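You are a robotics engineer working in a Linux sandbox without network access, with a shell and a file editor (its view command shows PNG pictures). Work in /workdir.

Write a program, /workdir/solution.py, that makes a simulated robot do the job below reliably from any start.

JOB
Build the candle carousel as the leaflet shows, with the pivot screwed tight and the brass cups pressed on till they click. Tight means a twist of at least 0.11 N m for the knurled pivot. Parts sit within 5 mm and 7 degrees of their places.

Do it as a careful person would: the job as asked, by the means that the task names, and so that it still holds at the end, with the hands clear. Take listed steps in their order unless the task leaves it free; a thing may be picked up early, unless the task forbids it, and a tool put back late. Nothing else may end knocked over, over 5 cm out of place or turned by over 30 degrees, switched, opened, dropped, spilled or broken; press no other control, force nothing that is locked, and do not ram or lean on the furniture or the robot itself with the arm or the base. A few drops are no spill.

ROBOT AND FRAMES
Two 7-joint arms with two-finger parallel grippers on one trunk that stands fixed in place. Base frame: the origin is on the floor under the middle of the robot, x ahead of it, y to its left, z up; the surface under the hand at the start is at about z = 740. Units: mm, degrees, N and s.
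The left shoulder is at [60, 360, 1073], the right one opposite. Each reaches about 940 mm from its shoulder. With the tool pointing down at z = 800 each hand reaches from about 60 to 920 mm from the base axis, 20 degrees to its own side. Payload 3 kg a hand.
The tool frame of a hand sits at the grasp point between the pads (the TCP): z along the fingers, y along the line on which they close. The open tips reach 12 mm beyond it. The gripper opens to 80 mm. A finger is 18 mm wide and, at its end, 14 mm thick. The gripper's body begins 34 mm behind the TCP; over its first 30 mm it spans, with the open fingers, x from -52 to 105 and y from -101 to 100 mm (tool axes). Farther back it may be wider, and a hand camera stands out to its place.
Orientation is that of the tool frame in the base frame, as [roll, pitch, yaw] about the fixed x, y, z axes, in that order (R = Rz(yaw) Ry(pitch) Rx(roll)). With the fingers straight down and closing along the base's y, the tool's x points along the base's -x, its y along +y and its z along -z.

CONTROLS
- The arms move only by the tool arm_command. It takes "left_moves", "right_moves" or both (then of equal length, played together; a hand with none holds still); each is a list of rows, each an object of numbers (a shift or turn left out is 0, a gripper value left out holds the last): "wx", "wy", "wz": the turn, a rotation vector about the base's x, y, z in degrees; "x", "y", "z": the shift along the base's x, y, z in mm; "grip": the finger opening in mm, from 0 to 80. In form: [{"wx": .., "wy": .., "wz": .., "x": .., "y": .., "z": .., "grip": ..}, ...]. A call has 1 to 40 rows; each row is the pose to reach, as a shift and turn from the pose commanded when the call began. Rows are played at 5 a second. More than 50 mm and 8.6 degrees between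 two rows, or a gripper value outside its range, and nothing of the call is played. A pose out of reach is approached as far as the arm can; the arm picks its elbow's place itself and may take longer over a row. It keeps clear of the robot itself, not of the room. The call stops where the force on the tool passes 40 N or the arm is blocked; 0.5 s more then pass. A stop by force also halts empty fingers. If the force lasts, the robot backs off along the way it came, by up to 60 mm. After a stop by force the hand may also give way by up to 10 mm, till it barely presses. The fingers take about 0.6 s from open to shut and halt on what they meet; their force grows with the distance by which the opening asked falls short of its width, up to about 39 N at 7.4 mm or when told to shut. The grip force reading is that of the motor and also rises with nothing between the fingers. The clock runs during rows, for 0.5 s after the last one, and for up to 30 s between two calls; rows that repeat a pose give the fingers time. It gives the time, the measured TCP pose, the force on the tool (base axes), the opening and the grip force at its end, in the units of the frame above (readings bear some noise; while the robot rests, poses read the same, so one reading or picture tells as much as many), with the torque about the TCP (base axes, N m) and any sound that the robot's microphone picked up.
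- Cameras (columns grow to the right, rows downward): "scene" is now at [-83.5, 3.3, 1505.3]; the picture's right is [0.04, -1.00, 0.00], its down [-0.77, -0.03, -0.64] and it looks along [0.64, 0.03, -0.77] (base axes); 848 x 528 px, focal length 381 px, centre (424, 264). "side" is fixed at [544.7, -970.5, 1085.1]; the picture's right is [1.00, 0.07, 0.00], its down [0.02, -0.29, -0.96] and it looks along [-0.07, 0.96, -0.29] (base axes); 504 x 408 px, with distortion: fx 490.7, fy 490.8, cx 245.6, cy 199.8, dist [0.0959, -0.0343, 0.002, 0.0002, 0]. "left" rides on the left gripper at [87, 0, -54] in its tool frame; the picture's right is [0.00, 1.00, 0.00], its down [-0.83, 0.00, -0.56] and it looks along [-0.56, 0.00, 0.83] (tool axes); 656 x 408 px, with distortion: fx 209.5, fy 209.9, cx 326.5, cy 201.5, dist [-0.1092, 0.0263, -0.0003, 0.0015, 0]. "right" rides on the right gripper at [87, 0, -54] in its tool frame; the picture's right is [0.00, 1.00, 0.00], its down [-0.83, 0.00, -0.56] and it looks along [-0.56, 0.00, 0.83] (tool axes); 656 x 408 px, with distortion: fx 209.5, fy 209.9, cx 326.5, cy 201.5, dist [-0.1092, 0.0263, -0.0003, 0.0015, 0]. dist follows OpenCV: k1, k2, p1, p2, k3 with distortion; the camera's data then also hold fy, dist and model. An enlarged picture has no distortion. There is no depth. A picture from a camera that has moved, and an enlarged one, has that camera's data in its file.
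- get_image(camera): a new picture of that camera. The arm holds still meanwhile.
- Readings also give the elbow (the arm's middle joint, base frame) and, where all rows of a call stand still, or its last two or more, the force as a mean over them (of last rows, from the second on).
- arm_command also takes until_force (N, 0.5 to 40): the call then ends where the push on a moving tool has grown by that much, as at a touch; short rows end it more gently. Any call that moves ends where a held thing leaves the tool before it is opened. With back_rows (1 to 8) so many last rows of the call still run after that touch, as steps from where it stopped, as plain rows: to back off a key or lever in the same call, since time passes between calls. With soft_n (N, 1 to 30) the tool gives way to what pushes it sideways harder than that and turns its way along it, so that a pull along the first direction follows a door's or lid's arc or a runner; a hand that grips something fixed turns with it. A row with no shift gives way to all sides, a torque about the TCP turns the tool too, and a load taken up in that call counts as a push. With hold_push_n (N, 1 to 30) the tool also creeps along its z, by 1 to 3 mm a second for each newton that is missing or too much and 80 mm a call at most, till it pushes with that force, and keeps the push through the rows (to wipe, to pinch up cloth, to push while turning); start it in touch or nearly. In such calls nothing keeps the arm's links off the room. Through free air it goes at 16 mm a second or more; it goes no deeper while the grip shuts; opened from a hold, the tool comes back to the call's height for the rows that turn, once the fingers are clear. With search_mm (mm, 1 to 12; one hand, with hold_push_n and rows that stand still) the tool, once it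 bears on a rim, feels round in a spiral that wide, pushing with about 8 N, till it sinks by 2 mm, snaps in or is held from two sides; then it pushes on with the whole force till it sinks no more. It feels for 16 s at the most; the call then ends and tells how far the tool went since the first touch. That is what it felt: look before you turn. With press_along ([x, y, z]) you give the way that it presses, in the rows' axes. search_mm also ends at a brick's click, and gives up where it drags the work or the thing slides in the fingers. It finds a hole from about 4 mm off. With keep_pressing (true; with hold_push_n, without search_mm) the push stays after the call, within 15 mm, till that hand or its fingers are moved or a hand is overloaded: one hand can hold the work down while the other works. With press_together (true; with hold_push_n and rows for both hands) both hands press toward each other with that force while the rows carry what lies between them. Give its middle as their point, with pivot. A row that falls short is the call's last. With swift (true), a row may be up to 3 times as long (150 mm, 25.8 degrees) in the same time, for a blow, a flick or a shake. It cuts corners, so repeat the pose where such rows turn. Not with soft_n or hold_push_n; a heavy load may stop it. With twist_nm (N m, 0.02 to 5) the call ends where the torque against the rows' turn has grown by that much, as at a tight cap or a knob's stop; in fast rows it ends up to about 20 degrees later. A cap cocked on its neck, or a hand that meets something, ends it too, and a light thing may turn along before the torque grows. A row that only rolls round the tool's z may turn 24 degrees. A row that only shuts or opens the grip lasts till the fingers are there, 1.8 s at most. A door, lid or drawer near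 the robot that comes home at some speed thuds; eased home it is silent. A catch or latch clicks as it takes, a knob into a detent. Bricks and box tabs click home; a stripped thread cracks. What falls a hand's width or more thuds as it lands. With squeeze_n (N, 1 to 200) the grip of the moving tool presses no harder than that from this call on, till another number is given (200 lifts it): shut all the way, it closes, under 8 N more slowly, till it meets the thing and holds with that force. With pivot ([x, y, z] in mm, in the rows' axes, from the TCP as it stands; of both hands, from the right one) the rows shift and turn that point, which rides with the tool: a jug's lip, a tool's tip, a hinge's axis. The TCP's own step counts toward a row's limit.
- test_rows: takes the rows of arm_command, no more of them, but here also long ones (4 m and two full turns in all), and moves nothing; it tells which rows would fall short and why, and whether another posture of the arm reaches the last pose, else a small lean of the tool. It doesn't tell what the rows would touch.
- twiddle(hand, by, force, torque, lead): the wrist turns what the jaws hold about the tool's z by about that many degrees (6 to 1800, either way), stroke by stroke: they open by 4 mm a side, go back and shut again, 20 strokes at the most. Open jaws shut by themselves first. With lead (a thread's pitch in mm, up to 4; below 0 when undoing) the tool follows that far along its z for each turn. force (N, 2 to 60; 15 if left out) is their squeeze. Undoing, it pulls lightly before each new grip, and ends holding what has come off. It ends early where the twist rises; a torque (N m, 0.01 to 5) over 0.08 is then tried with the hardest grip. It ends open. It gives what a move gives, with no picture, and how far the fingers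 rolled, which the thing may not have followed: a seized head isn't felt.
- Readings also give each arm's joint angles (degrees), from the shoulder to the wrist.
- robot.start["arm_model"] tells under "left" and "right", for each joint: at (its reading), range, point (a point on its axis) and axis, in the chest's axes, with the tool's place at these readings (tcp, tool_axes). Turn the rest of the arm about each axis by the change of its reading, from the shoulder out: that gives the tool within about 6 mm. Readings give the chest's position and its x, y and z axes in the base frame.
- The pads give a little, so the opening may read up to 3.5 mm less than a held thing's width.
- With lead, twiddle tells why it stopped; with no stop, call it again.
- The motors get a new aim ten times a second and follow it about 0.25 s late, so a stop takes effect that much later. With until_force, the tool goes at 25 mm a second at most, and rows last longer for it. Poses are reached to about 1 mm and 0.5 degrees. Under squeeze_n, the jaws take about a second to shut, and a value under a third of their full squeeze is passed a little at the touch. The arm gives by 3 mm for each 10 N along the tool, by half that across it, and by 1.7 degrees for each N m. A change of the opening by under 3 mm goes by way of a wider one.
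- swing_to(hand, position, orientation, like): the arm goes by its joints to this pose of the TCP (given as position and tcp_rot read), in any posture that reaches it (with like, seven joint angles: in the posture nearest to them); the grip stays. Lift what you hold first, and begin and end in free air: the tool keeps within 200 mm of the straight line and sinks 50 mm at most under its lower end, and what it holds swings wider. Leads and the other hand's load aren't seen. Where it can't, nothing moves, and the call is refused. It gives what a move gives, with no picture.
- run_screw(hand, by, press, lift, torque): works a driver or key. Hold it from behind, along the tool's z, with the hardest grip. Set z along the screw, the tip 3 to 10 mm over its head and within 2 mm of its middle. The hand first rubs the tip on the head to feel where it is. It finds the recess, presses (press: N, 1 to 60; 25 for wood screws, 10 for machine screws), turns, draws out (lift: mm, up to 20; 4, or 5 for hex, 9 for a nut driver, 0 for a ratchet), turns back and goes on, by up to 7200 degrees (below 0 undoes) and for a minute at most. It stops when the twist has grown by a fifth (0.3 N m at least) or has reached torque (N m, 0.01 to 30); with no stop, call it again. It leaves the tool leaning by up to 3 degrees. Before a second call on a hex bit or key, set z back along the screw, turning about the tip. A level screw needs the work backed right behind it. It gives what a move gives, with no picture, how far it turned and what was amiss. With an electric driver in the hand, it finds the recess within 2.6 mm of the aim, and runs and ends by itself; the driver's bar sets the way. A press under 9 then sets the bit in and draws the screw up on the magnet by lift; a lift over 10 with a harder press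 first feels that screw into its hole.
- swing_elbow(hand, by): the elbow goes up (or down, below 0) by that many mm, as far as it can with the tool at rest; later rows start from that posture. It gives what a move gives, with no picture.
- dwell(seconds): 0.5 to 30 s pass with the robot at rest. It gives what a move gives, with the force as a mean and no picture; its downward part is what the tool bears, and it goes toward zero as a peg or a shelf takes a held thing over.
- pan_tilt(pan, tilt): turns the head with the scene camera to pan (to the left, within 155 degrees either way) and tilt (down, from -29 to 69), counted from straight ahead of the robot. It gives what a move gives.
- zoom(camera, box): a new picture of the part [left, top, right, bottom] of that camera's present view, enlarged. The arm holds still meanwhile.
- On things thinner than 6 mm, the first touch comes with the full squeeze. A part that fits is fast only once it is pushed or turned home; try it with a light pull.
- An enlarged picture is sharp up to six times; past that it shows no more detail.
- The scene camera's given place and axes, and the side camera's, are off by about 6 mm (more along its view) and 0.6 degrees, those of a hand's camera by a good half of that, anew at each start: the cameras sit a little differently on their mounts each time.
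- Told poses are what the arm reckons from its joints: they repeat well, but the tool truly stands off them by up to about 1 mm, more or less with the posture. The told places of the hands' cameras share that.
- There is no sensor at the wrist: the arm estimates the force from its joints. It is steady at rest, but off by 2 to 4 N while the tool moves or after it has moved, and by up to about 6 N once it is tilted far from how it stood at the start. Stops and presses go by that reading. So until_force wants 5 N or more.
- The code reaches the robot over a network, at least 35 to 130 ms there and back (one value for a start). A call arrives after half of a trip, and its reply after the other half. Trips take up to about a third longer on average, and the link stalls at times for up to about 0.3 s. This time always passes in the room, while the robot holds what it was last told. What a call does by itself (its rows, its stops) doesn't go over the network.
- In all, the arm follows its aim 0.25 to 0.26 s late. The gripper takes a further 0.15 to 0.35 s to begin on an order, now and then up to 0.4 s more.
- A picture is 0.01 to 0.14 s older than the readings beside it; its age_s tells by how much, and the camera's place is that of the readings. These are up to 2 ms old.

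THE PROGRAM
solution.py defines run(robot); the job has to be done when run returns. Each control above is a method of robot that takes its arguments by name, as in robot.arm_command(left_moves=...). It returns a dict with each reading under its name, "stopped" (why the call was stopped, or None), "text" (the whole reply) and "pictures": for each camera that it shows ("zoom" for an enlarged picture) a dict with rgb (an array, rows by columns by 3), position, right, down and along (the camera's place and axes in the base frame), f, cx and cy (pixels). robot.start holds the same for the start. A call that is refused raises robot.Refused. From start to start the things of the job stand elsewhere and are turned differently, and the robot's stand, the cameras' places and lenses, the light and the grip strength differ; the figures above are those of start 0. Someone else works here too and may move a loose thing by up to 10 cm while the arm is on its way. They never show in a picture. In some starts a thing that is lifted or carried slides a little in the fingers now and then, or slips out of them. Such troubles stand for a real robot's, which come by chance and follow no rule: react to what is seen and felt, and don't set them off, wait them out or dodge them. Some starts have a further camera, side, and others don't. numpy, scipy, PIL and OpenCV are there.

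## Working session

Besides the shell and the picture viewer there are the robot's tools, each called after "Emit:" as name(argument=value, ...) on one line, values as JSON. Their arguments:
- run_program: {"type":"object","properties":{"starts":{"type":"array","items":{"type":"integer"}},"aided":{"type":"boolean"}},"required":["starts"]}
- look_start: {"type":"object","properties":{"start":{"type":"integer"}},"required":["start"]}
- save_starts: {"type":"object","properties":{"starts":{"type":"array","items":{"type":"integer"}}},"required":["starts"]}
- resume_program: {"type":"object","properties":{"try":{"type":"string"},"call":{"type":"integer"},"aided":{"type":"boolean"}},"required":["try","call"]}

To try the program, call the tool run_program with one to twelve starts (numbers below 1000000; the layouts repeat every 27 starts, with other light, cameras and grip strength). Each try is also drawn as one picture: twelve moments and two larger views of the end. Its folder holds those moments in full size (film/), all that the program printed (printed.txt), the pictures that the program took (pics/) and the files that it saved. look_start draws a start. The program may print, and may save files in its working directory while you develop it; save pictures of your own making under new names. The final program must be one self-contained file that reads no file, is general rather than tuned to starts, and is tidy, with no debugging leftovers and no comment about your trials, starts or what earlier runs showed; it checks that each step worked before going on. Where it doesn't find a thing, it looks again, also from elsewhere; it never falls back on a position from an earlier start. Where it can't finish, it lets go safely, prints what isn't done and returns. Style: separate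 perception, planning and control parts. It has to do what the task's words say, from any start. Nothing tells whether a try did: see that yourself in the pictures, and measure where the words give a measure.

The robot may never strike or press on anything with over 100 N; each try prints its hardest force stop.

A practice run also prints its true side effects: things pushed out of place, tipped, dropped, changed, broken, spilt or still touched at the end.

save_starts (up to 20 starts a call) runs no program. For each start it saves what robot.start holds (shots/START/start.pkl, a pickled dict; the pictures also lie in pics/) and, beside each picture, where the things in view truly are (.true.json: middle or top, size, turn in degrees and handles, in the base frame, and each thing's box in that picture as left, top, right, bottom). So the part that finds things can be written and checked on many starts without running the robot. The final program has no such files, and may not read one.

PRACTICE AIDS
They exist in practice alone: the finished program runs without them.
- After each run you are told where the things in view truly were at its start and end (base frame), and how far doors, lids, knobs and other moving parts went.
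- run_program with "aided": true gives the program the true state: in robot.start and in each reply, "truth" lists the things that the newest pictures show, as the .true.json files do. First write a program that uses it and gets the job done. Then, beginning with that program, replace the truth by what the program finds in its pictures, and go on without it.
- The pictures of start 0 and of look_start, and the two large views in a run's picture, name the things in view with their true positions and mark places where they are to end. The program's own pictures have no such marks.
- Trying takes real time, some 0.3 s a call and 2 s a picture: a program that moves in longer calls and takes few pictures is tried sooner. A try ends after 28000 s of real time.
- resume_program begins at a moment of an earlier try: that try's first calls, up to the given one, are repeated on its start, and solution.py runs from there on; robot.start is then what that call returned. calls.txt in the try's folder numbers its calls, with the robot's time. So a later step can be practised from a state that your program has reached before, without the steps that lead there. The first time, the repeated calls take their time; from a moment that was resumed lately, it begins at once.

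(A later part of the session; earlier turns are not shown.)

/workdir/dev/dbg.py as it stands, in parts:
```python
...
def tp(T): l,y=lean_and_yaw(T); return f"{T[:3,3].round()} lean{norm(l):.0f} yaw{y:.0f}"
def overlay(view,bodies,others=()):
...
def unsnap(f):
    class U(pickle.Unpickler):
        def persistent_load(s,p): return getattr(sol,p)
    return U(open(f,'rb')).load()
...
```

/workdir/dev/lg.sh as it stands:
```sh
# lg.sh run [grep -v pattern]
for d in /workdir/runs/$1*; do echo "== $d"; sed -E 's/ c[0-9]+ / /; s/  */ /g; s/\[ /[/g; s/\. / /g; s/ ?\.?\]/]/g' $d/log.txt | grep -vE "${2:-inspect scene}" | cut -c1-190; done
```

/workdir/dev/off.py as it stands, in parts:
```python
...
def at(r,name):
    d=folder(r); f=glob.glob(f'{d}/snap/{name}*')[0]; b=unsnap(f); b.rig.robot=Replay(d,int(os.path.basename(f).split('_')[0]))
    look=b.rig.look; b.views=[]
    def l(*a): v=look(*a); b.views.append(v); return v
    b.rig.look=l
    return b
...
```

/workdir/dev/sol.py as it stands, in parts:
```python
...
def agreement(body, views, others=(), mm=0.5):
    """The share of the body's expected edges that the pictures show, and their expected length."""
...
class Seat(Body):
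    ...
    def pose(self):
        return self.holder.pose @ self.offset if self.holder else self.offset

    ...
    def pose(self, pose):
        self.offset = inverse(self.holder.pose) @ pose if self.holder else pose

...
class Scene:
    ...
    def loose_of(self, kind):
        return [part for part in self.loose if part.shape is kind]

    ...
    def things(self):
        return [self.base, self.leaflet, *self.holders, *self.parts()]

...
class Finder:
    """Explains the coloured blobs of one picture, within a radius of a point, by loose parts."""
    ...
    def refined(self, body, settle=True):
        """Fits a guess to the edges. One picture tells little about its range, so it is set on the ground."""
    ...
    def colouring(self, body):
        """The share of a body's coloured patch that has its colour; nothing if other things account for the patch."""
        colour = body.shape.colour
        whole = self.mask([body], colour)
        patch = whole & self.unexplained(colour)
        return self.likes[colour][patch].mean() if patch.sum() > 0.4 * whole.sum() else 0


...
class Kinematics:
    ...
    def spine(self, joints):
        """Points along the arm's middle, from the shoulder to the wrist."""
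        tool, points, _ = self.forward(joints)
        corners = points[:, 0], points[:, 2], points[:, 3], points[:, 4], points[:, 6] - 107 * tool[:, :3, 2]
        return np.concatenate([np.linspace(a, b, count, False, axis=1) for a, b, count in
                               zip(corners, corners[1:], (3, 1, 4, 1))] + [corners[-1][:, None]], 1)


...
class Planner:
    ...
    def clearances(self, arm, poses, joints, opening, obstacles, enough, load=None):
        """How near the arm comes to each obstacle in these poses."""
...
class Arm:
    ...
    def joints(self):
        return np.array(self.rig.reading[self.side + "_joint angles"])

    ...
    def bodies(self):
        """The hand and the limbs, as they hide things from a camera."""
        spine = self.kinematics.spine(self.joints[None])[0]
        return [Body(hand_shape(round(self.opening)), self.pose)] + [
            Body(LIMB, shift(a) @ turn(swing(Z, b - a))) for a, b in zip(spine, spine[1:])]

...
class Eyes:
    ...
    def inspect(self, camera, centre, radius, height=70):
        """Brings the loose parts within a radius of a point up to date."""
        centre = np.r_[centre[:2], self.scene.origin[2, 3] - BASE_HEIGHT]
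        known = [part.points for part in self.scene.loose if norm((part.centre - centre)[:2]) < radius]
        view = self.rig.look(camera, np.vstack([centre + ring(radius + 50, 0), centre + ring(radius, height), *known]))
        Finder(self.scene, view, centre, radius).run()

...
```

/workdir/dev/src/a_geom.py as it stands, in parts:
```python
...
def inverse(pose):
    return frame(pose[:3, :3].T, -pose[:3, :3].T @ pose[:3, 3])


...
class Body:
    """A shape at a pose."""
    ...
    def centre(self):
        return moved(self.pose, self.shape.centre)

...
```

```bash
cd /workdir/dev; cat src/d_scene.py off.py
```

```text
# ======================================================================================
# Perception: what is known about the table, and finding things on it
# ======================================================================================

class Seat(Body):
    """The place of one part of the carousel. It rides on its holder."""

    def __init__(self, shape, holder, place):
        self.shape, self.holder, self.place = shape, holder, place
        self.offset, self.filled, self.riders = place, holder is None, []
        if holder:
            holder.riders.append(self)

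    @property
    def pose(self):
        return self.holder.pose @ self.offset if self.holder else self.offset

    @pose.setter
    def pose(self, pose):
        self.offset = inverse(self.holder.pose) @ pose if self.holder else pose

    def fixtures(self):
        """The parts that sit on this one beside its axis; they show how it is turned."""
        return [rider for rider in self.riders if rider.filled and norm(rider.place[:2, 3]) > 1]

    def assembly(self):
        """This part and its fixtures as one body. Only their two lowest pieces are free of play."""
        solids = [Solid(moved(rider.place, solid.points), solid.stuff if level < 2 else None)
                  for rider in self.fixtures() for level, solid in enumerate(rider.shape.solids)]
        return Body(Shape(self.shape.name, self.shape.solids + solids, self.shape.marks), self.pose)


def leaflet_seats(base):
    """The carousel as the leaflet shows it, in the order of its steps."""
    cups = [Seat(CUP, base, shift(peg)) for peg in PEGS]
    tealights = [Seat(TEALIGHT, cup, shift(11 * Z)) for cup in cups]
    turntable = Seat(TURNTABLE, base, shift(16 * Z))
    cacti = [Seat(CACTUS, turntable, shift(hole)) for hole in FIGURE_HOLES]
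    hub = Seat(HUB, turntable, shift(128 * Z))
    vanes = [Seat(VANE, hub, shift(hole) @ turn(heading(hole) * Z)) for hole in VANE_HOLES]
    return [*cups, Seat(PIVOT, base, np.eye(4)), *tealights, turntable, *cacti, hub, *vanes]


class Scene:
    """The table with the tray, the carousel as far as it is built, and the loose parts."""

    def __init__(self, origin):
        self.base = Seat(BASE, None, origin)
        self.seats = leaflet_seats(self.base)
        self.loose = []
        self.lay_out(origin)

    def lay_out(self, origin):
        """Places the tray and its fittings, given where the base stands on it at first."""
        self.origin = origin
        self.table, self.tray, self.wall = (Body(shape, origin) for shape in (TABLE, TRAY, WALL))
        self.holders = [Body(RACK, origin)] + [Body(STAND, origin @ shift(place)) for place in STANDS]
        self.homes = [Body(VANE, origin @ shift(hole + 3.5 * Z) @ turn(90 * Z) @ turn(5 * Y)) for hole in RACK_HOLES]
        self.homes += [Body(CACTUS, origin @ shift(place)) for place in STANDS]
        self.leaflet = Body(LEAFLET, origin @ shift((150, 0, -BASE_HEIGHT - TRAY_HEIGHT)))

    def seats_of(self, kind):
        return [seat for seat in self.seats if seat.shape is kind]

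    def loose_of(self, kind):
        return [part for part in self.loose if part.shape is kind]

    def missing(self, kind):
        """How many parts of a kind are neither built in nor found."""
        return sum(not seat.filled for seat in self.seats_of(kind)) - len(self.loose_of(kind))

    def parts(self):
        return [seat for seat in self.seats if seat.filled] + self.loose

    def things(self):
        return [self.base, self.leaflet, *self.holders, *self.parts()]

    def obstacles(self, but=()):
        return [body for body in (self.table, self.tray, self.wall, *self.things()) if body not in but]

    def level(self, points):
        """The height of the table, the tray or the base under each point."""
        eye = points[0] + 1e5 * Z
        share = np.min([body.entry(eye, points - eye) for body in (self.tray, self.base)], axis=0)
        return np.maximum(eye[2] + share * (points[:, 2] - eye[2]), self.origin[2, 3] - BASE_HEIGHT - TRAY_HEIGHT)

    def height(self, body):
        """How far a body floats over what is under it."""
        points = body.points
        return (points[:, 2] - self.level(points)).min()


def spot_base(view):
    """The base's rough place: that of the large walnut disc."""
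    level = TABLE_LEVEL + TRAY_HEIGHT + BASE_HEIGHT
    grid = np.stack(np.meshgrid(np.arange(200, 1100, 4.0), np.arange(-500, 500, 4.0), level - 9), -1)[:, :, 0]
    radius = 4 * np.hypot(*np.mgrid[-36:37, -36:37])
    inside, around = radius < 112, (radius > 114) & (radius < 140)
    score = cv2.filter2D(likeness(view.colours(view.pixels(grid)), "walnut"), -1,
                         inside / inside.sum() - around / around.sum())
    return shift(grid.reshape(-1, 3)[score.argmax()] + 9 * Z)


def match_turn(body, period, views, others=(), stay=2.0):
    """Turns a body about its axis to where the pictures show its pegs or holes, if they favour that over `stay` mm."""
    shape, others = body.shape.off_axis(), [other for other in others if other is not body]
    count = int(period * shape.solids[0].radius / 160)
    poses = [body.pose @ turn(yaw * Z) for yaw in np.arange(-count, count) * period / 2 / count]
    shares, lengths = np.array([agreement(Body(shape, pose), views, others, 1.0) for pose in poses]).T
    scores = np.convolve(np.pad((shares - 0.35) * lengths, 1, "wrap"), (0.25, 0.5, 0.25), "valid")
    scores[count] += stay
    body.pose = poses[scores.argmax()]


def colour_balance(view, centre):
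    """The gains that give the mat around the base its own colour."""
    pixels = view.pixels(centre + np.vstack([ring(radius, -BASE_HEIGHT, 60) for radius in (125, 140, 160)]))
    logs = np.log(view.colours(pixels[view.contains(pixels)]) + 6)
    cast = np.median(logs - logs[:, 1:2], axis=0) - (-0.03, 0, 0.05)
    return np.float32(np.exp(-np.clip(cast, -0.15, 0.15)))


def spot_leaflet(view, origin):
    """The leaflet's rough pose: a white border that stands against the green table top."""
    up = unit((140, 0, 262))
    border = [(y * Y, -up) for y in range(-200, 201, 25)]
    border += [(side * 210 * Y + rise * up, side * Y) for side in (1, -1) for rise in range(15, 130, 16)]
    points = np.array([[point + step * outward for point, outward in border] for step in (-5, 9)])
    mint = cv2.GaussianBlur(likeness(view.rgb, "mint"), (0, 0), 1.5)
    places = np.array(list(itertools.product(range(110, 360, 5), range(-360, 361, 8), [-BASE_HEIGHT - TRAY_HEIGHT])))
    best = []
    for yaw in range(-36, 37, 2):
        pixels = view.pixels(moved(origin, places[:, None, None] + moved(turn(yaw * Z), points)))
        pixels = np.clip(pixels.round().astype(int), 0, view.size - 1)
        inside, outside = mint[pixels[..., 1], pixels[..., 0]].transpose(1, 0, 2)
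        score = (outside - 1.5 * inside).mean(1)
        best.append((score.max(), origin @ shift(places[score.argmax()]) @ turn(yaw * Z)))
    return max(best, key=lambda entry: entry[0])[1]


class Finder:
    """Explains the coloured blobs of one picture, within a radius of a point, by loose parts."""
    BLOBS = {  # the gaps that are closed and the strips that are dropped (half their width), and the least area
        "pine": (1, 6, 1500), "walnut": (4, 6, 500), "brass": (2, 3.5, 120), "green": (1, 2, 80), "pink": (1, 1.2, 70)}

    def __init__(self, scene, view, centre, radius):
        self.scene, self.view, self.centre, self.radius = scene, view, centre, radius
        self.small = view.shrunk(min(1.0, 1.1 / view.scale(centre)))
        self.scale = self.small.scale(centre)
        self.likes = {colour: likeness(self.small.rgb, colour) for colour in self.BLOBS}

    def covers(self, body):
        return norm((body.centre - self.centre)[:2]) < self.radius and self.view.contains(self.view.pixels(body.points)).all()

    def mask(self, bodies, stuff=None, grow=0.0):
        polygons = [polygon for body in bodies for polygon in self.small.polygons(body, stuff)]
        return painted(polygons, self.small.size, grow=grow * self.scale)

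    def unexplained(self, colour):
        scene = self.scene
        known = [scene.leaflet, *scene.parts(), *self.view.screens] + [scene.base] * (colour in ("pine", "walnut"))
        return self.mask([scene.table]) & ~self.mask(known, grow=2)

    def run(self):
        """Checks the known parts, forgets those that are gone and adds new ones."""
        scene, doubtful = self.scene, []
        for part in filter(self.covers, list(scene.loose)):
            pixels = self.view.pixels(moved(part.pose, part.shape.cloud))
            hidden = self.view.depth(self.view.hiding(part, scene.things()), pixels) < self.view.local(part.centre)[2] - 20
            if hidden.mean() < 0.4:
                scene.loose.remove(part)
                seen = self.refined(Body(part.shape, part.pose), settle=False)
                if self.evidence(seen, 0.7) > 0:
                    part.pose = seen.pose
                    scene.loose.append(part)
                else:
                    doubtful.append(part)
        for colour, blob in self.blobs():
            part = self.explain(blob, colour)
            if part:
                scene.loose.append(part)
        scene.loose += [part for part in doubtful if self.colouring(part) > 0.5]

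    def blobs(self):
        """Yields the colour and the mask of each blob that the scene doesn't explain by then, the largest first."""
        region = self.mask([Body(Shape("region", [lathe([(self.radius, 0), (self.radius, 25)])]), shift(self.centre))])
        for colour, (gaps, strips, area) in self.BLOBS.items():
            untried = np.ones_like(region)
            for _ in range(16):
                blobs = np.uint8((self.likes[colour] > 0.5) & self.unexplained(colour) & untried)
                blobs = cv2.morphologyEx(blobs, cv2.MORPH_CLOSE, disc(gaps * self.scale))
                count, labels = cv2.connectedComponents(cv2.morphologyEx(blobs, cv2.MORPH_OPEN, disc(strips * self.scale)))
                sizes = np.bincount(labels[region], minlength=count)[1:]
                if count < 2 or sizes.max() < area * self.scale ** 2:
                    break
                blob, known = labels == sizes.argmax() + 1, set(self.scene.loose)
                yield colour, blob
                if known.issuperset(self.scene.loose):
                    untried &= ~blob

    def place_of(self, blob):
        return self.small.on_level(np.argwhere(blob).mean(0)[::-1], self.centre[2] + 15)

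    def explain(self, blob, colour):
        """The part that best accounts for a blob, or None."""
        free, tries = self.unexplained(colour), {}
        for kind in (kind for kind in KINDS if kind.colour == colour):
            for home in self.scene.homes:
                if home.shape is kind and blob[self.mask([home], colour)].sum() > 20:
                    body = self.refined(Body(kind, home.pose), settle=False)
                    tries[body] = 1.1 * self.evidence(body, 0.5)
            tries.update({body: self.evidence(body, 0.5) for body in map(self.refined, self.guesses(kind, blob, free))})
        best = max(tries, key=tries.get, default=None)
        if best and best.shape is not VANE:
            tries.update({body: self.evidence(body, 0.5) for body in map(self.refined, self.look_alikes(best))})
            best = max(tries, key=tries.get)
        return best if tries.get(best) and self.covers(best) else None

    def look_alikes(self, body):
        """Poses of a round part that have nearly the same outline."""
        ray, axis = unit(body.centre - self.view.eye), body.pose[:3, 2]
        mirrored = axis - 2 * (axis @ ray) * ray
        return [Body(body.shape, turn(swing(axis, other), body.centre) @ body.pose)
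                for other in (mirrored, -mirrored, -axis, axis + 1.01 * Z)]

    def guesses(self, kind, blob, free):
        """Poses in which a part's coloured patch covers the blob and its edges about match."""
        small = self.small
        left, top, width, height = cv2.boundingRect(np.uint8(blob))
        spot = self.place_of(blob)
        middle = small.pixels(spot)
        half = int(kind.radius * small.scale(spot) * 1.5) + 8
        votes = np.pad(np.float32((2 * self.likes[kind.colour] - 1) * free), half)
        votes = votes[top:top + height + 2 * half, left:left + width + 2 * half]
        found, others = [], self.scene.things()
        for roll, pitch, likely in kind.rests:
            lying = turn(pitch * Y) @ turn(roll * X) @ shift(-kind.centre)
            level = self.scene.level(spot[None])[0] - moved(lying, kind.points)[:, 2].min()
            matches = []
            for yaw in range(0, 360, 15) if roll % 180 or kind is VANE else [0]:
                body = Body(kind, shift(small.on_level(middle, level)) @ turn(yaw * Z) @ lying)
                polygons = small.polygons(body, kind.colour)
                if not polygons:
                    continue
                corners = np.vstack(polygons)
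                corner = np.floor(corners.min(0)) - 5
                size = np.minimum(np.ptp(corners, axis=0).astype(int) + 12, 2 * half)
                inside = painted(polygons, size, corner)
                template = np.float32(2 * inside) - painted(polygons, size, corner, 4)
                skip = half - size // 2 - np.minimum(size // 4, half - size // 2)
                window = votes[skip[1]:len(votes) - skip[1], skip[0]:votes.shape[1] - skip[0]]
                _, score, _, at = cv2.minMaxLoc(cv2.matchTemplate(window, template, cv2.TM_CCORR))
                place = small.on_level(middle + at + skip + (left, top) - half - corner, level)
                body.pose = shift(place - body.centre) @ body.pose
                matches.append((score / abs(template).sum(), body))
            least = max([0.35] + [score for score, _ in matches]) - 0.2
            matches = [(score + agreement(body, [small], others, 1.5)[0], body, likely)
                       for score, body in matches if score > least]
            found += sorted(matches, key=lambda match: -match[0])[:3]
        found.sort(key=lambda match: -match[0])
        return [body for rank, (_, body, likely) in enumerate(found) if rank < 7 or likely == 1]

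    def refined(self, body, settle=True):
        """Fits a guess to the edges. One picture tells little about its range, so it is set on the ground."""
        views, others = [self.view], self.scene.things()
        fit([body], views, 5, [doubt((8, 8, 2), 10)], others)
        if settle:
            ray = unit(body.centre - self.view.eye)
            body.pose = shift(ray / max(-ray[2], 0.4) * np.clip(self.scene.height(body), -20, 10)) @ body.pose
            if body.shape in (HUB, TURNTABLE):
                match_turn(body, body.shape.repeat, views, others)
            fit([body], views, 1.5, [doubt((8, 8, 2), 10)], others)
        return body

    def evidence(self, body, least):
        """How much of the picture speaks for a body; nothing if under `least` of its edges show."""
        share, length = agreement(body, [self.view], self.scene.things())
        lean = angle_between(body.pose[:3, 2], Z)
        likely = min(body.shape.rests, key=lambda rest: abs(np.hypot(*rest[:2]) - lean))[2]
        if share < least + (1 - likely) * (0.85 - least):
            return 0
        colouring = self.colouring(body)
        return likely * (share - 0.4) * np.sqrt(length) * colouring * (colouring > 0.5)

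    def colouring(self, body):
        """The share of a body's coloured patch that has its colour; nothing if other things account for the patch."""
        colour = body.shape.colour
        whole = self.mask([body], colour)
        patch = whole & self.unexplained(colour)
        return self.likes[colour][patch].mean() if patch.sum() > 0.4 * whole.sum() else 0
"""offline replay helpers"""
from dbg import *
import dbg, glob
from rect import load, grid
def folder(r): return glob.glob(f'/workdir/runs/{int(r):03d}_*')[0]
def pics(d):
    z=[int(l.split()[0]) for l in open(d+'/calls.txt') if l.split()[3:4]==['zoom']]
    return dict(zip(z[::-1],sorted(glob.glob(d+'/pics/*_zoom.png'),key=lambda f:-int(os.path.basename(f).split('_')[0]))))
class Replay:
    """serves the saved zoom pictures from call n+1 on"""
    class Refused(Exception): pass
    def __init__(s,d,n): s.d,s.n,s.pics=d,n,pics(d)
    def zoom(s,camera,box):
        s.n+=1; return {'pictures':{'zoom':load(s.pics[s.n])},'text':'','stopped':None}
def at(r,name):
    d=folder(r); f=glob.glob(f'{d}/snap/{name}*')[0]; b=unsnap(f); b.rig.robot=Replay(d,int(os.path.basename(f).split('_')[0]))
    look=b.rig.look; b.views=[]
    def l(*a): v=look(*a); b.views.append(v); return v
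    b.rig.look=l
    return b
def snaps(r,tag): return sorted(int(os.path.basename(f).split('_')[0]) for f in glob.glob(f'{folder(r)}/snap/*_{tag}.pkl'))
def survey(r):
    b=at(r,f"{snaps(r,'inspect')[0]}_inspect"); b.eyes.survey(); return b
def crop(view,im,p,mm=60,size=220):
    c=view.pixels(p); h=mm*view.scale(p); M=np.float32([[size/2/h,0,size/2-c[0]*size/2/h],[0,size/2/h,size/2-c[1]*size/2/h]])
    return cv2.warpAffine(im,M,(size,size))
class Mosaic:
    class Refused(Exception): pass
    def __init__(s,d,L): s.big,s.L=cv2.imread(d+'/mosaic.png'),L
    def zoom(s,camera,box):
        L=s.L; l,t,r,b=box; k=min(848/(r-l),528/(b-t)); w,h=round((r-l)*k),round((b-t)*k)
        big=s.big[max(0,int(t*6)-12):int(b*6)+12,max(0,int(l*6)-12):int(r*6)+12]; ox,oy=max(0,int(l*6)-12),max(0,int(t*6)-12)
        if k<5: big=cv2.GaussianBlur(big,(0,0),.6*np.sqrt((6/k)**2-1.2))
        M=np.float32([[6/k,0,6*l+3/k-.5-ox],[0,6/k,6*t+3/k-.5-oy]])
        rgb=cv2.warpAffine(big,M,(w,h),flags=cv2.WARP_INVERSE_MAP|cv2.INTER_CUBIC)
        return {'pictures':{'zoom':{**L,'rgb':rgb,'f':L['f']*k,'cx':(L['cx']-l)*k,'cy':(L['cy']-t)*k}},'text':'','stopped':None}
def mosaics(): return {int(f.split('start')[1].split('/')[0]):os.path.dirname(f) for f in sorted(glob.glob('/workdir/runs/*/mosaic.png'))}
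def from_mosaic(st):
    d=mosaics()[st]; b=unsnap(glob.glob(d+'/snap/*_mosaic.pkl')[0]); b.rig.robot=Mosaic(d,b.rig.lenses['scene'])
    G['rig']=b.rig; b.rig.reading['truth']=pickle.load(open(d+'/truth.pkl','rb'))
    return b
```

```bash
cd /workdir/dev; cat > jt.py <<'E'
from off import *
import sys
d=glob.glob('/workdir/runs/'+sys.argv[1])[0]
last={}
for f in sorted(glob.glob(d+'/snap/*.pkl'),key=lambda f:int(os.path.basename(f).split('_')[0])):
    b=unsnap(f)
    for a in b.arms:
        if a.side in last and abs(last[a.side]-a.joints).max()<15: continue
        last[a.side]=a.joints
        j,s=a.kinematics.inverse([a.pose])
        if abs(j[0]-a.joints).max()>float(sys.argv[2]): print(os.path.basename(f)[:-4],a.side[0],tp(a.pose),a.joints.round().astype(int),j[0].round().astype(int),s.round(1))
print(a.kinematics.low,a.kinematics.high)
E
python jt.py 020_start3 14; python jt.py 020_start0 20
```

```text
44_inspect l [255.  25. 847.] lean5 yaw-30 [ 14   2  44 160 -19  18  46] [ 59   1   0 160 -15  17  43] [0.4]
52_load l [483.  92. 853.] lean0 yaw15 [  0  17  30 137 -18  29  60] [ 32  14   0 137   0  28  48] [0.]
70_holders l [482.  90. 874.] lean0 yaw45 [  3  13  29 137 -12  32  86] [ 33  11   0 137   0  32  78] [0.]
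110_holders l [518.  89. 827.] lean38 yaw-0 [ -7  44  37 102  -8  76  33] [ 25  37   1 101  15  77  17] [0.]
141_step l [514.  71. 827.] lean38 yaw-30 [  2  47  36  94 -21  86  17] [32 40  0 95  1 82  2] [0.]
143_inspect l [ 380.  360. 1244.] lean0 yaw-0 [-25 -44  16 131  11  92 -13] [  0 -42   0 131   0  91   0] [0.]
266_inspect l [ 294. -147.  827.] lean2 yaw-75 [ 20  35  44 122 -36  39  14] [ 65  25   0 124   3  32 -12] [0.]
272_load l [ 294. -149.  815.] lean0 yaw-60 [ 25  35  39 122 -38  36  31] [ 65  27   0 124   0  29   5] [0.]
274_load l [550. 139. 828.] lean1 yaw15 [ -2  25  25 129 -19  30  52] [ 24  22   0 130   1  28  38] [0.]
293_inspect r [ 743. -241.  816.] lean11 yaw90 [  9  44  -1  94  18  42 -94] [ -4  45  14  94   2  41 -86] [0.]
320_step l [ 254. -248.  820.] lean28 yaw-149 [ 44  42  37 107 -73  52 -23] [ 80  35  -4 110 -47  34 -34] [0.]
324_inspect l [ 259. -242.  820.] lean23 yaw-137 [ 25  49  52 112 -86  47  -7] [ 76  33  -5 116 -43  18 -25] [0.]
332_load l [432. 160. 828.] lean12 yaw-120 [-59  47  72 146 -59  39 -58] [  26   10    1  149   29   25 -120] [0.]
350_inspect l [531. 292. 947.] lean0 yaw-80 [-84  34  92 138 -44  52 -40] [  8  -2   0 141   0  40 -72] [0.]
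358_load l [ 483.   88. 1010.] lean0 yaw-89 [-62  25  99 130 -30  58 -35] [ 33  -3   0 132   0  52 -57] [0.]
384_inspect l [ 379.  360. 1243.] lean0 yaw-0 [-128   54  150  130  -24   98   29] [  0 -42   0 132   0  91   0] [0.]
384_inspect r [ 653. -239.  826.] lean33 yaw75 [  13   30   -6  117   65   37 -122] [-30  37  39 122  27  21 -99] [0.]
413_step r [ 491. -233. 1109.] lean14 yaw-77 [ -52   99  126  116  -64  127 -209] [  9 -11   4 124   7  80  88] [0.]
414_inspect r [ 604. -336.  836.] lean33 yaw-180 [ -54   82   80   94  -62  105 -140] [   2   37    0   99    1   77 -178] [0.]
422_load r [ 563. -169.  986.] lean23 yaw-89 [ -56   99  106  115  -70   98 -209] [ 13   9   1 120  24  63  90] [0.]
424_load r [470. 127. 858.] lean36 yaw-96 [  19   75   70   66  -71  114 -184] [  47   52   12   70  -25   93 -200] [0.7]
445_inspect r [ 287. -181.  826.] lean34 yaw-135 [ -51   70   81  146  -61   92 -136] [  34    7    5  153   -5   55 -181] [0.1]
448_step r [ 349. -264. 1044.] lean16 yaw-65 [ -66   99  122  144  -57  129 -209] [ 15 -33   7 153  -3  75  86] [0.1]
[-164.  -99. -164.   42. -164.  -33. -209.] [164.  99. 164. 174. 164. 179. 119.]
187_inspect l [370.  23. 815.] lean5 yaw0 [ 20  17  23 147 -30  15  71] [ 47  15  -1 148  -6  12  53] [0.]
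314_inspect r [ 450. -196.  826.] lean2 yaw90 [  0  10  21 151  -6  20 -64] [ 11  10  11 153   6  17 -30] [inf]
349_load l [ 583.   41. 1011.] lean0 yaw-44 [ 11  15  22 109  -6  57  -9] [ 31  14   0 109   0  57 -13] [0.]
375_inspect r [ 642. -176.  844.] lean33 yaw60 [   6   28   13  122   72   16 -112] [-18  33  37 125  49   6 -98] [0.]
430_load r [562.   8. 857.] lean33 yaw61 [ 13  30  30 123  62  -3 -88] [ -1  34  28 126 -43  -6   3] [0.]
464_inspect r [ 528. -335.  837.] lean34 yaw75 [   7   15  -10  140   68   39 -137] [ -18   15   15  141   62   33 -134] [0.1]
472_load r [566.   5. 856.] lean35 yaw67 [  23   28   16  120   77   10 -106] [-18  44  44 123 -56   1   1] [0.1]
[-164.  -99. -164.   42. -164.  -33. -209.] [164.  99. 164. 174. 164. 179. 119.]
```

```bash
cd /workdir/dev; bash lg.sh 020_start0 "inspect scene|holder base|in place|plan [a-z]* 1 " | awk '{ if ($1+0>=500) print }' | grep -vE "d \[-?0 -?0 -?0\] \[-?0 -?0 -?0\]" | cut -c1-150 | awk '!/holder/ || ++n%3==0' | awk '!/ load / || ++m%2==0'
```

```text
520s #369 lower 62.9/-1 60.9/-2 58.4/-3 50.9/-2 44.4/-3 37.2/-2 30.1/-3 22.9/-4 16.0/-3 9.0/-4 0.6/-1 -0.5/-2 -0.5/2 -0.5/-2 False
523s #373 confirm turntable True [585.4 38.6 857.2] ([585.0, 39.0, 857.0], 26.0, 0)
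523s #373 plan cactus 3 right cost 2.0 pick [659 -150 797] lean33 yaw60 0.8 put [564 8 825] lean33 yaw60 1.0 
536s #377 study cactus [657.1 -149 785] [-0 -0 -5.5] 0.96 moved [0.3 3] ([658.0, -150.0, 783.0], 128.0, 0)
543s #382 load cactus w14.9 0.84 d [-0.1 1 0.9] [0.2 2 -0.5]
552s #388 load cactus w14.9 0.87 d [-0 -0.1 0.4] [0 -0.1 0.1]
558s #395 lower 9.3/3 7.2/2 5.8/5 6.0/3 False
560s #399 holder turntable [581.9 39.9 784.5] t0.1 y-3.8 0.96/247 [-0.5 0.1 16] Tz -0.05
566s #404 lower 9.5/2 6.9/2 6.2/6 6.4/4 False
568s #406 load cactus w14.9 0.88 d [0.1 0.3 0.1] [-0.2 0 0.1]
577s #416 lower 9.3/2 7.1/3 4.2/3 1.0/2 -0.5/4 -0.6/7 -0.4/3 False
580s #421 confirm cactus True [616.5 37.3 811.2] ([619.0, 37.0, 809.0], -140.0, 0)
580s #421 plan cactus 2 right cost 2.1 pick [719 -317 780] lean33 yaw105 0.8 put [561 9 826] lean33 yaw60 1.1 
591s #424 study cactus [716.7 -318.1 768] [0 0 -99.8] 0.94 moved [0.6 1.3] ([718.0, -319.0, 766.0], 122.0, 0)
605s #431 load cactus w14.6 0.72 d [1.9 0.2 2] [-0.6 1.7 -2.1]
605s #433 holder turntable [583.2 40 784.2] t0.1 y-3.6 0.95/262 [-0.5 -0 15.9] Tz 0.14
620s #445 lower 9.5/0 7.1/1 4.5/1 1.5/1 -0.0/2 -0.2/5 -0.1/1 False
624s #450 confirm cactus True [563.8 10.8 811.1] ([565.0, 10.0, 809.0], 75.0, 0)
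638s #454 holder turntable [584.7 39.1 783] t0.1 y-3.6 0.87/385 [-0.2 -0 15.6] Tz 0.12
664s #466 study cactus [535.8 -304.4 776.9] [0 0 -114.8] 1.00 moved [0.4 1] ([537.0, -305.0, 775.0], -7.0, 0)
671s #471 load cactus w14.9 0.79 d [-0.2 2 1] [-4.5 2.1 -6.4]
682s #477 load cactus w14.9 0.79 d [0.1 -0 -0.3] [0.1 0.1 -0.1]
682s #479 holder turntable [583.5 40.2 784.5] t0.1 y116.1 0.93/252 [-0.3 0.2 15.9] Tz 0.13
693s #487 lower 9.6/1 7.4/1 4.7/2 1.7/1 -0.2/2 -0.6/4 -0.6/2 False
696s #492 confirm cactus True [563.9 11.1 811.3] ([565.0, 10.0, 809.0], -13.0, 0)
708s #496 study hub [518.3 240.1 757.3] [-0 -0 -0.1] 0.81 moved [0.8 0.4] ([518.0, 240.0, 757.0], -90.0, 0)
721s #503 load hub w55.2 0.96 d [-0.2 -0.1 -0.1] [0.2 0 -0]
726s #509 holder turntable [585.3 39.1 783.3] t0.4 y115.5 0.84/336 [-0.1 0.5 15.9] Tz 0.1
740s #518 lower 20.8/-2 18.5/-3 16.0/-4 9.0/-3 0.8/-2 -0.1/0 -0.1/3 0.0/-1 False
744s #523 confirm hub True [585.1 39.6 919.2] ([585.0, 39.0, 919.0], -95.0, 0)
744s #523 plan vane 6 left cost 2.6 pick [624 370 786] lean3 yaw-90 1.6 put [551 63 940] lean0 yaw-34 0.8 
754s #526 study vane [626.5 393 771.4] [0.7 5.5 89.9] 1.00 moved [0.2 0.7] ([626.0, 392.0, 771.0], 90.0, 6)
761s #531 load vane w7.2 0.97 d [-0 0.1 0.4] [0.4 -0.1 0.2]
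770s #538 load vane w6.7 0.93 d [-0.2 0.3 0.1] [-0.1 -0.1 -0.1]
770s #541 holder hub [585.7 39.3 911.1] t0.2 y115.3 0.94/44 [0.5 -0.5 127.7] Tz -0.02
782s #550 lower 15.2/-2 12.6/-2 10.3/-4 2.9/-3 1.0/-3 0.0/-1 -0.1/2 0.1/-2 False
786s #556 confirm vane True [592.6 104.5 927.8] ([592.0, 104.0, 926.0], 84.0, 3)
786s #556 plan vane 5 left cost 2.6 pick [575 370 786] lean5 yaw-90 1.5 put [552 64 940] lean0 yaw-36 0.8 
796s #559 study vane [574.4 393.3 771.4] [0.5 5.6 89.9] 1.00 moved [0.2 0.4] ([574.0, 392.0, 771.0], 90.0, 6)
808s #566 load vane w7.2 0.96 d [0.7 -0.1 0.2] [0.4 0.1 -0.4]
813s #574 holder hub [586 39.1 911.3] t0.4 y113.3 0.92/84 [-0.1 -0.4 127.8] Tz 0.14
825s #583 lower 14.6/-3 12.6/-3 10.1/-3 2.6/-0 1.3/-3 0.4/-0 0.1/3 0.3/1 False
828s #589 confirm vane True [646.6 64.7 927.6] ([646.0, 64.0, 924.0], 22.0, 5)
828s #589 plan vane 4 left cost 2.6 pick [749 383 762] lean16 yaw-108 1.8 put [548 24 939] lean0 yaw-158 0.8 
839s #592 study vane [739.8 360.3 746.6] [-29.5 9.2 -107.5] 0.92 moved [1.3 0.6] ([739.0, 360.0, 746.0], -108.0, 31)
846s #597 load vane w7.2 0.95 d [0.2 0.8 -0.1] [-1.1 -3.4 0.2]
857s #604 load vane w7.2 0.94 d [0.1 -0.3 -0.2] [0.2 0.1 -0]
857s #607 holder hub [585.5 39.4 911.2] t0.9 y111.8 0.77/363 [-0 0.1 128.2] Tz 0.0
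870s #616 lower 14.6/-1 12.7/-2 10.5/-0 2.9/-1 0.7/-4 0.3/-0 0.2/3 0.5/-2 False
873s #622 confirm vane True [525 14.6 928.3] ([524.0, 14.0, 926.0], -158.0, 3)
873s #622 plan vane 3 left cost 2.7 pick [523 370 786] lean5 yaw-90 1.5 put [553 64 941] lean0 yaw-38 0.9 
883s #625 study vane [522.7 393 771.4] [0.5 5.7 89.9] 1.00 moved [0.4 0.4] ([522.0, 392.0, 771.0], 90.0, 6)
896s #632 load vane w7.2 0.95 d [-0.7 -0.1 0.2] [0.4 0.3 -0.3]
901s #640 holder hub [585.3 38.7 910.9] t0.3 y112.3 0.88/157 [0.6 0 127.5] Tz 0.11
914s #649 lower 15.0/-1 12.6/-3 9.9/-3 2.4/-1 1.3/-1 0.8/3 0.6/7 0.9/-3 False
918s #655 confirm vane True [533.6 79.7 927.8] ([533.0, 80.0, 924.0], 142.0, 6)
918s #655 plan vane 2 left cost 2.8 pick [471 370 786] lean6 yaw90 1.7 put [618 15 940] lean0 yaw-38 0.8 
928s #658 study vane [471.1 391.4 771.6] [-0.2 5.8 90] 0.97 moved [0.2 0.6] ([470.0, 392.0, 771.0], 90.0, 6)
935s #663 load vane w7.2 0.96 d [-0.2 -0.7 0.1] [-1.1 -1.2 0.3]
949s #670 load vane w7.0 0.79 d [-0.1 -0.1 -0.2] [0.1 -0.2 -0.1]
949s #673 holder hub [585.4 39.5 911] t0.7 y112.2 0.61/464 [0.5 -0.6 128] Tz 0.11
962s #681 lower 14.9/-2 12.9/-2 9.7/-1 3.3/-2 1.6/-1 1.4/2 1.5/-0 False
966s #687 confirm vane True [638 -0.1 927.8] ([638.0, 0.0, 926.0], -37.0, 3)
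976s #690 study vane [419.2 391.7 771.3] [-0.2 5.6 90] 0.98 moved [1.4 1.5] ([418.0, 392.0, 771.0], 90.0, 6)
992s #697 load vane w7.2 0.97 d [0.2 1.5 0.1] [-0.2 -0.1 -0.2]
998s #705 holder hub [585.7 39.1 911.3] t0.5 y113.4 0.90/630 [0 -0.4 128.2] Tz 0.18
1013s #714 lower 15.1/-1 12.6/-2 9.7/-1 2.9/-2 0.8/-2 0.2/1 0.2/4 0.4/-2 False
1016s #720 confirm vane True [638.9 0.8 928.1] ([639.0, 0.0, 926.0], -36.0, 3)
1025s #721 >> the carousel is built
```

```bash
cd /workdir/dev; cat t10.py; cat > t12.py <<'E'
from off import *
import off
off.folder=lambda r: glob.glob(f'/workdir/runs/{r}*')[0]
ims=[]
for n in ('266_inspect','445_inspect'):
    b=at('020_start3',n); 
    for a in b.arms: print(a.kinematics.axes[[0,6]].round(1).tolist())
    part=min(b.scene.loose_of(CACTUS),key=lambda p:p.centre[0]); old=Body(CACTUS,part.pose)
    b.eyes.inspect(*b.eyes.args); v=b.views[-1]
    f=Finder(b.scene,v,old.centre,75); seen=f.refined(Body(CACTUS,old.pose),False)
    print(agreement(seen,[v],b.scene.things()),f.colouring(seen),f.colouring(old))
    ims.append(cv2.resize(overlay(v,[seen,b.scene.table]),(560,400)))
Image.fromarray(np.hstack(ims)).save('/workdir/v/a.png')
E
python t12.py
```

```text
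from off import *
def trace(st,p,colour=None,radius=60,h=70):
    b=from_mosaic(st); ev=Finder.evidence
    def e(s,body,least):
        r=ev(s,body,least)
        if norm((body.centre-p)[:2])<45 and body.shape.colour==colour: print('  ',body.shape.name,body.centre,f't{angle_between(body.pose[:3,2],Z):.0f} h{s.scene.height(body):.1f}','%.2f %.0f'%agreement(body,[s.view],s.scene.things()),f'ev {r:.1f}')
        return r
    Finder.evidence=e; b.eyes.inspect('scene',np.array(p),radius,h); Finder.evidence=ev; return b
if __name__=='__main__':
    print('pivot'); trace(2,(521,225,757),'brass')
    print('cactus'); trace(5,(744,-250,757),'green')
    print('cup'); b=trace(27,(570,-190,757),'brass')
    v=b.rig.look('scene',np.array([570,-190,760])+ring(40,0)); c=v.pixels(np.array([578,-192,760.]))
    L=np.log(v.colours(c+np.outer(np.arange(-60,70,3),[0,1]))+6); print((100*np.c_[L[:,0]-L[:,1],L[:,1]-L[:,2],L.max(1)].T).astype(int))
[[0.0, 0.0, -1.0], [-0.0, 0.0, 1.0]]
[[0.0, 0.0, 1.0], [-0.0, -0.0, -1.0]]
(np.float64(0.7078848586746425), np.float64(87.26314739268554)) 0 0
[[0.0, 0.0, -1.0], [-0.0, 0.0, 1.0]]
[[0.0, 0.0, 1.0], [-0.0, -0.0, -1.0]]
(np.float64(0.8895581712233277), np.float64(126.48087408342711)) 0 0
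```

View /workdir/v/a.png

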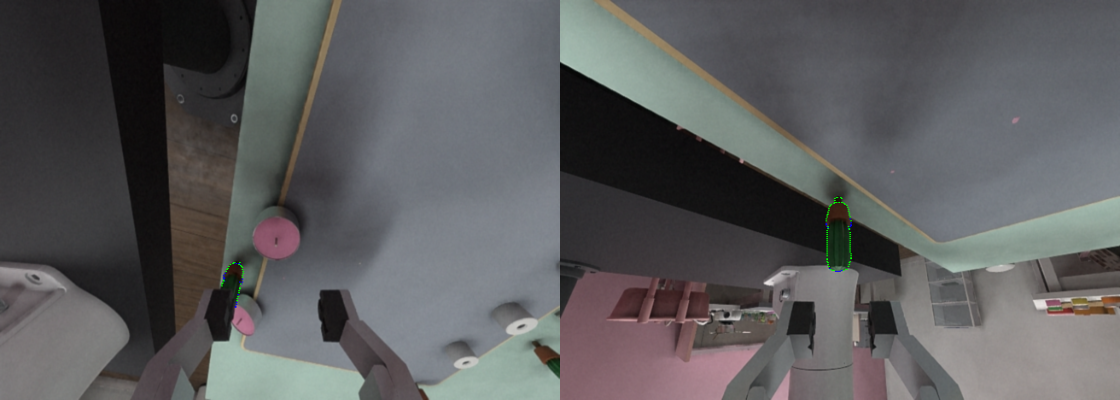

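```bash
cd /workdir/dev; cat ed.py; sed -n 1,234p src/a_geom.py | grep -nE "^def |^class |    def " ; sed -n '/def clearance/,/^$/p' src/a_geom.py; sed -i "s|^def folder(r).*|def folder(r): return glob.glob(f'/workdir/runs/{r}' if '_' in str(r) else f'/workdir/runs/{int(r):03d}_*')[0]|" off.py; cat > t12.py <<'E'
from off import *
b=at('020_start3','320_step'); L,R=b.arms
for body in R.bodies():
    print(body.shape.name,body.centre,list(b.planner.clearances(L,[L.pose],L.joints[None],48,[body],200)))
print(L.kinematics.spine(L.joints[None])[0].round(), L.pose.round(2))
E
python t12.py
```

```text
import subprocess
def sub(name,*pairs):
    import glob
    p=glob.glob(f'/workdir/dev/src/{name}*.py')[0] if len(name)==1 else '/workdir/dev/'+name
    s=open(p).read()
    for a,b in zip(pairs[::2],pairs[1::2]):
        if isinstance(a,tuple):
            i=s.index(a[0]); j=s.index(a[1],i+1) if a[1] else len(s); s=s[:i]+b+s[j:]
        else:
            assert s.count(a)==1,(s.count(a),a)
            s=s.replace(a,b)
    open(p,'w').write(s); subprocess.run(['python','/workdir/dev/build.py'])
25:def unit(v):
29:def frame(rotation=np.eye(3), origin=(0, 0, 0)):
36:def shift(offset):
40:def turn(vector, about=(0, 0, 0)):
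46:def turn_of(pose):
56:def inverse(pose):
60:def moved(pose, points):
64:def angle_between(a, b):
68:def swing(a, b):
76:def heading(v):
80:def wrap(angle, period=360):
84:def gap(a, b):
89:def blend(a, b, share):
94:def steps(a, b, mm, degrees):
101:def ring(radius, z, count=32, centre=(0, 0), first=0.0):
106:class Solid:
109:    def __init__(self, points, stuff=None):
120:    def muted(self):
126:    def outline(self, eye):
132:    def entry(self, eye, rays):
145:    def distance(self, points):
149:    def cloud(self, spacing):
157:def box(xs, ys, zs, stuff=None):
161:def lathe(profile, stuff=None, centre=(0, 0), sides=32):
168:class Mark:
176:    def outline(self, eye):
184:class Shape:
187:    def __init__(self, name, solids, marks=()):
195:    def cloud(self):
198:    def off_axis(self):
205:class Body:
211:    def centre(self):
215:    def points(self):
218:    def entry(self, eye, rays):
226:    def clearance(self, points, margins, enough):
    def clearance(self, points, margins, enough):
        """The least distance from the points, less their margins; never more than `enough`."""
        points = moved(inverse(self.pose), points)
        beyond = abs(points - self.shape.centre) - self.shape.half
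        near = np.maximum(np.maximum(beyond[:, 0], beyond[:, 1]), beyond[:, 2]) - margins < enough
        if not near.any():
            return enough
        points, margins = points[near], margins[near]
        return min(enough, *((solid.distance(points) - margins).min() for solid in self.shape.solids))
hand [ 349.9 -359.7 1367.2] [np.float64(109.96236214850018)]
limb [  26.6 -360.5 1110.2] [np.float64(24.335585472734962)]
limb [ -43.9 -361.7 1188.4] [np.float64(92.66207423728878)]
limb [-114.4 -363.  1266.7] [np.float64(196.6856312395123)]
limb [-114.2 -363.6 1341.3] [200]
limb [ -41.3 -363.2 1374.1] [200]
limb [  54.4 -362.5 1395.9] [200]
limb [ 150.2 -361.9 1417.7] [200]
limb [ 245.9 -361.2 1439.6] [200]
limb [ 342.9 -360.5 1449.9] [200]
[[  60.  360. 1073.]
 [ 111.  311. 1151.]
 [ 163.  262. 1229.]
 [ 214.  213. 1306.]
 [ 215.  144. 1262.]
 [ 212.   65. 1202.]
 [ 210.  -13. 1143.]
 [ 207.  -91. 1084.]
 [ 204. -169. 1024.]
 [ 157. -240. 1002.]] [[   0.8    0.4    0.5  254.5]
 [   0.5   -0.8   -0.  -248.5]
 [   0.4    0.3   -0.9  819.7]
 [   0.     0.     0.     1. ]]
```

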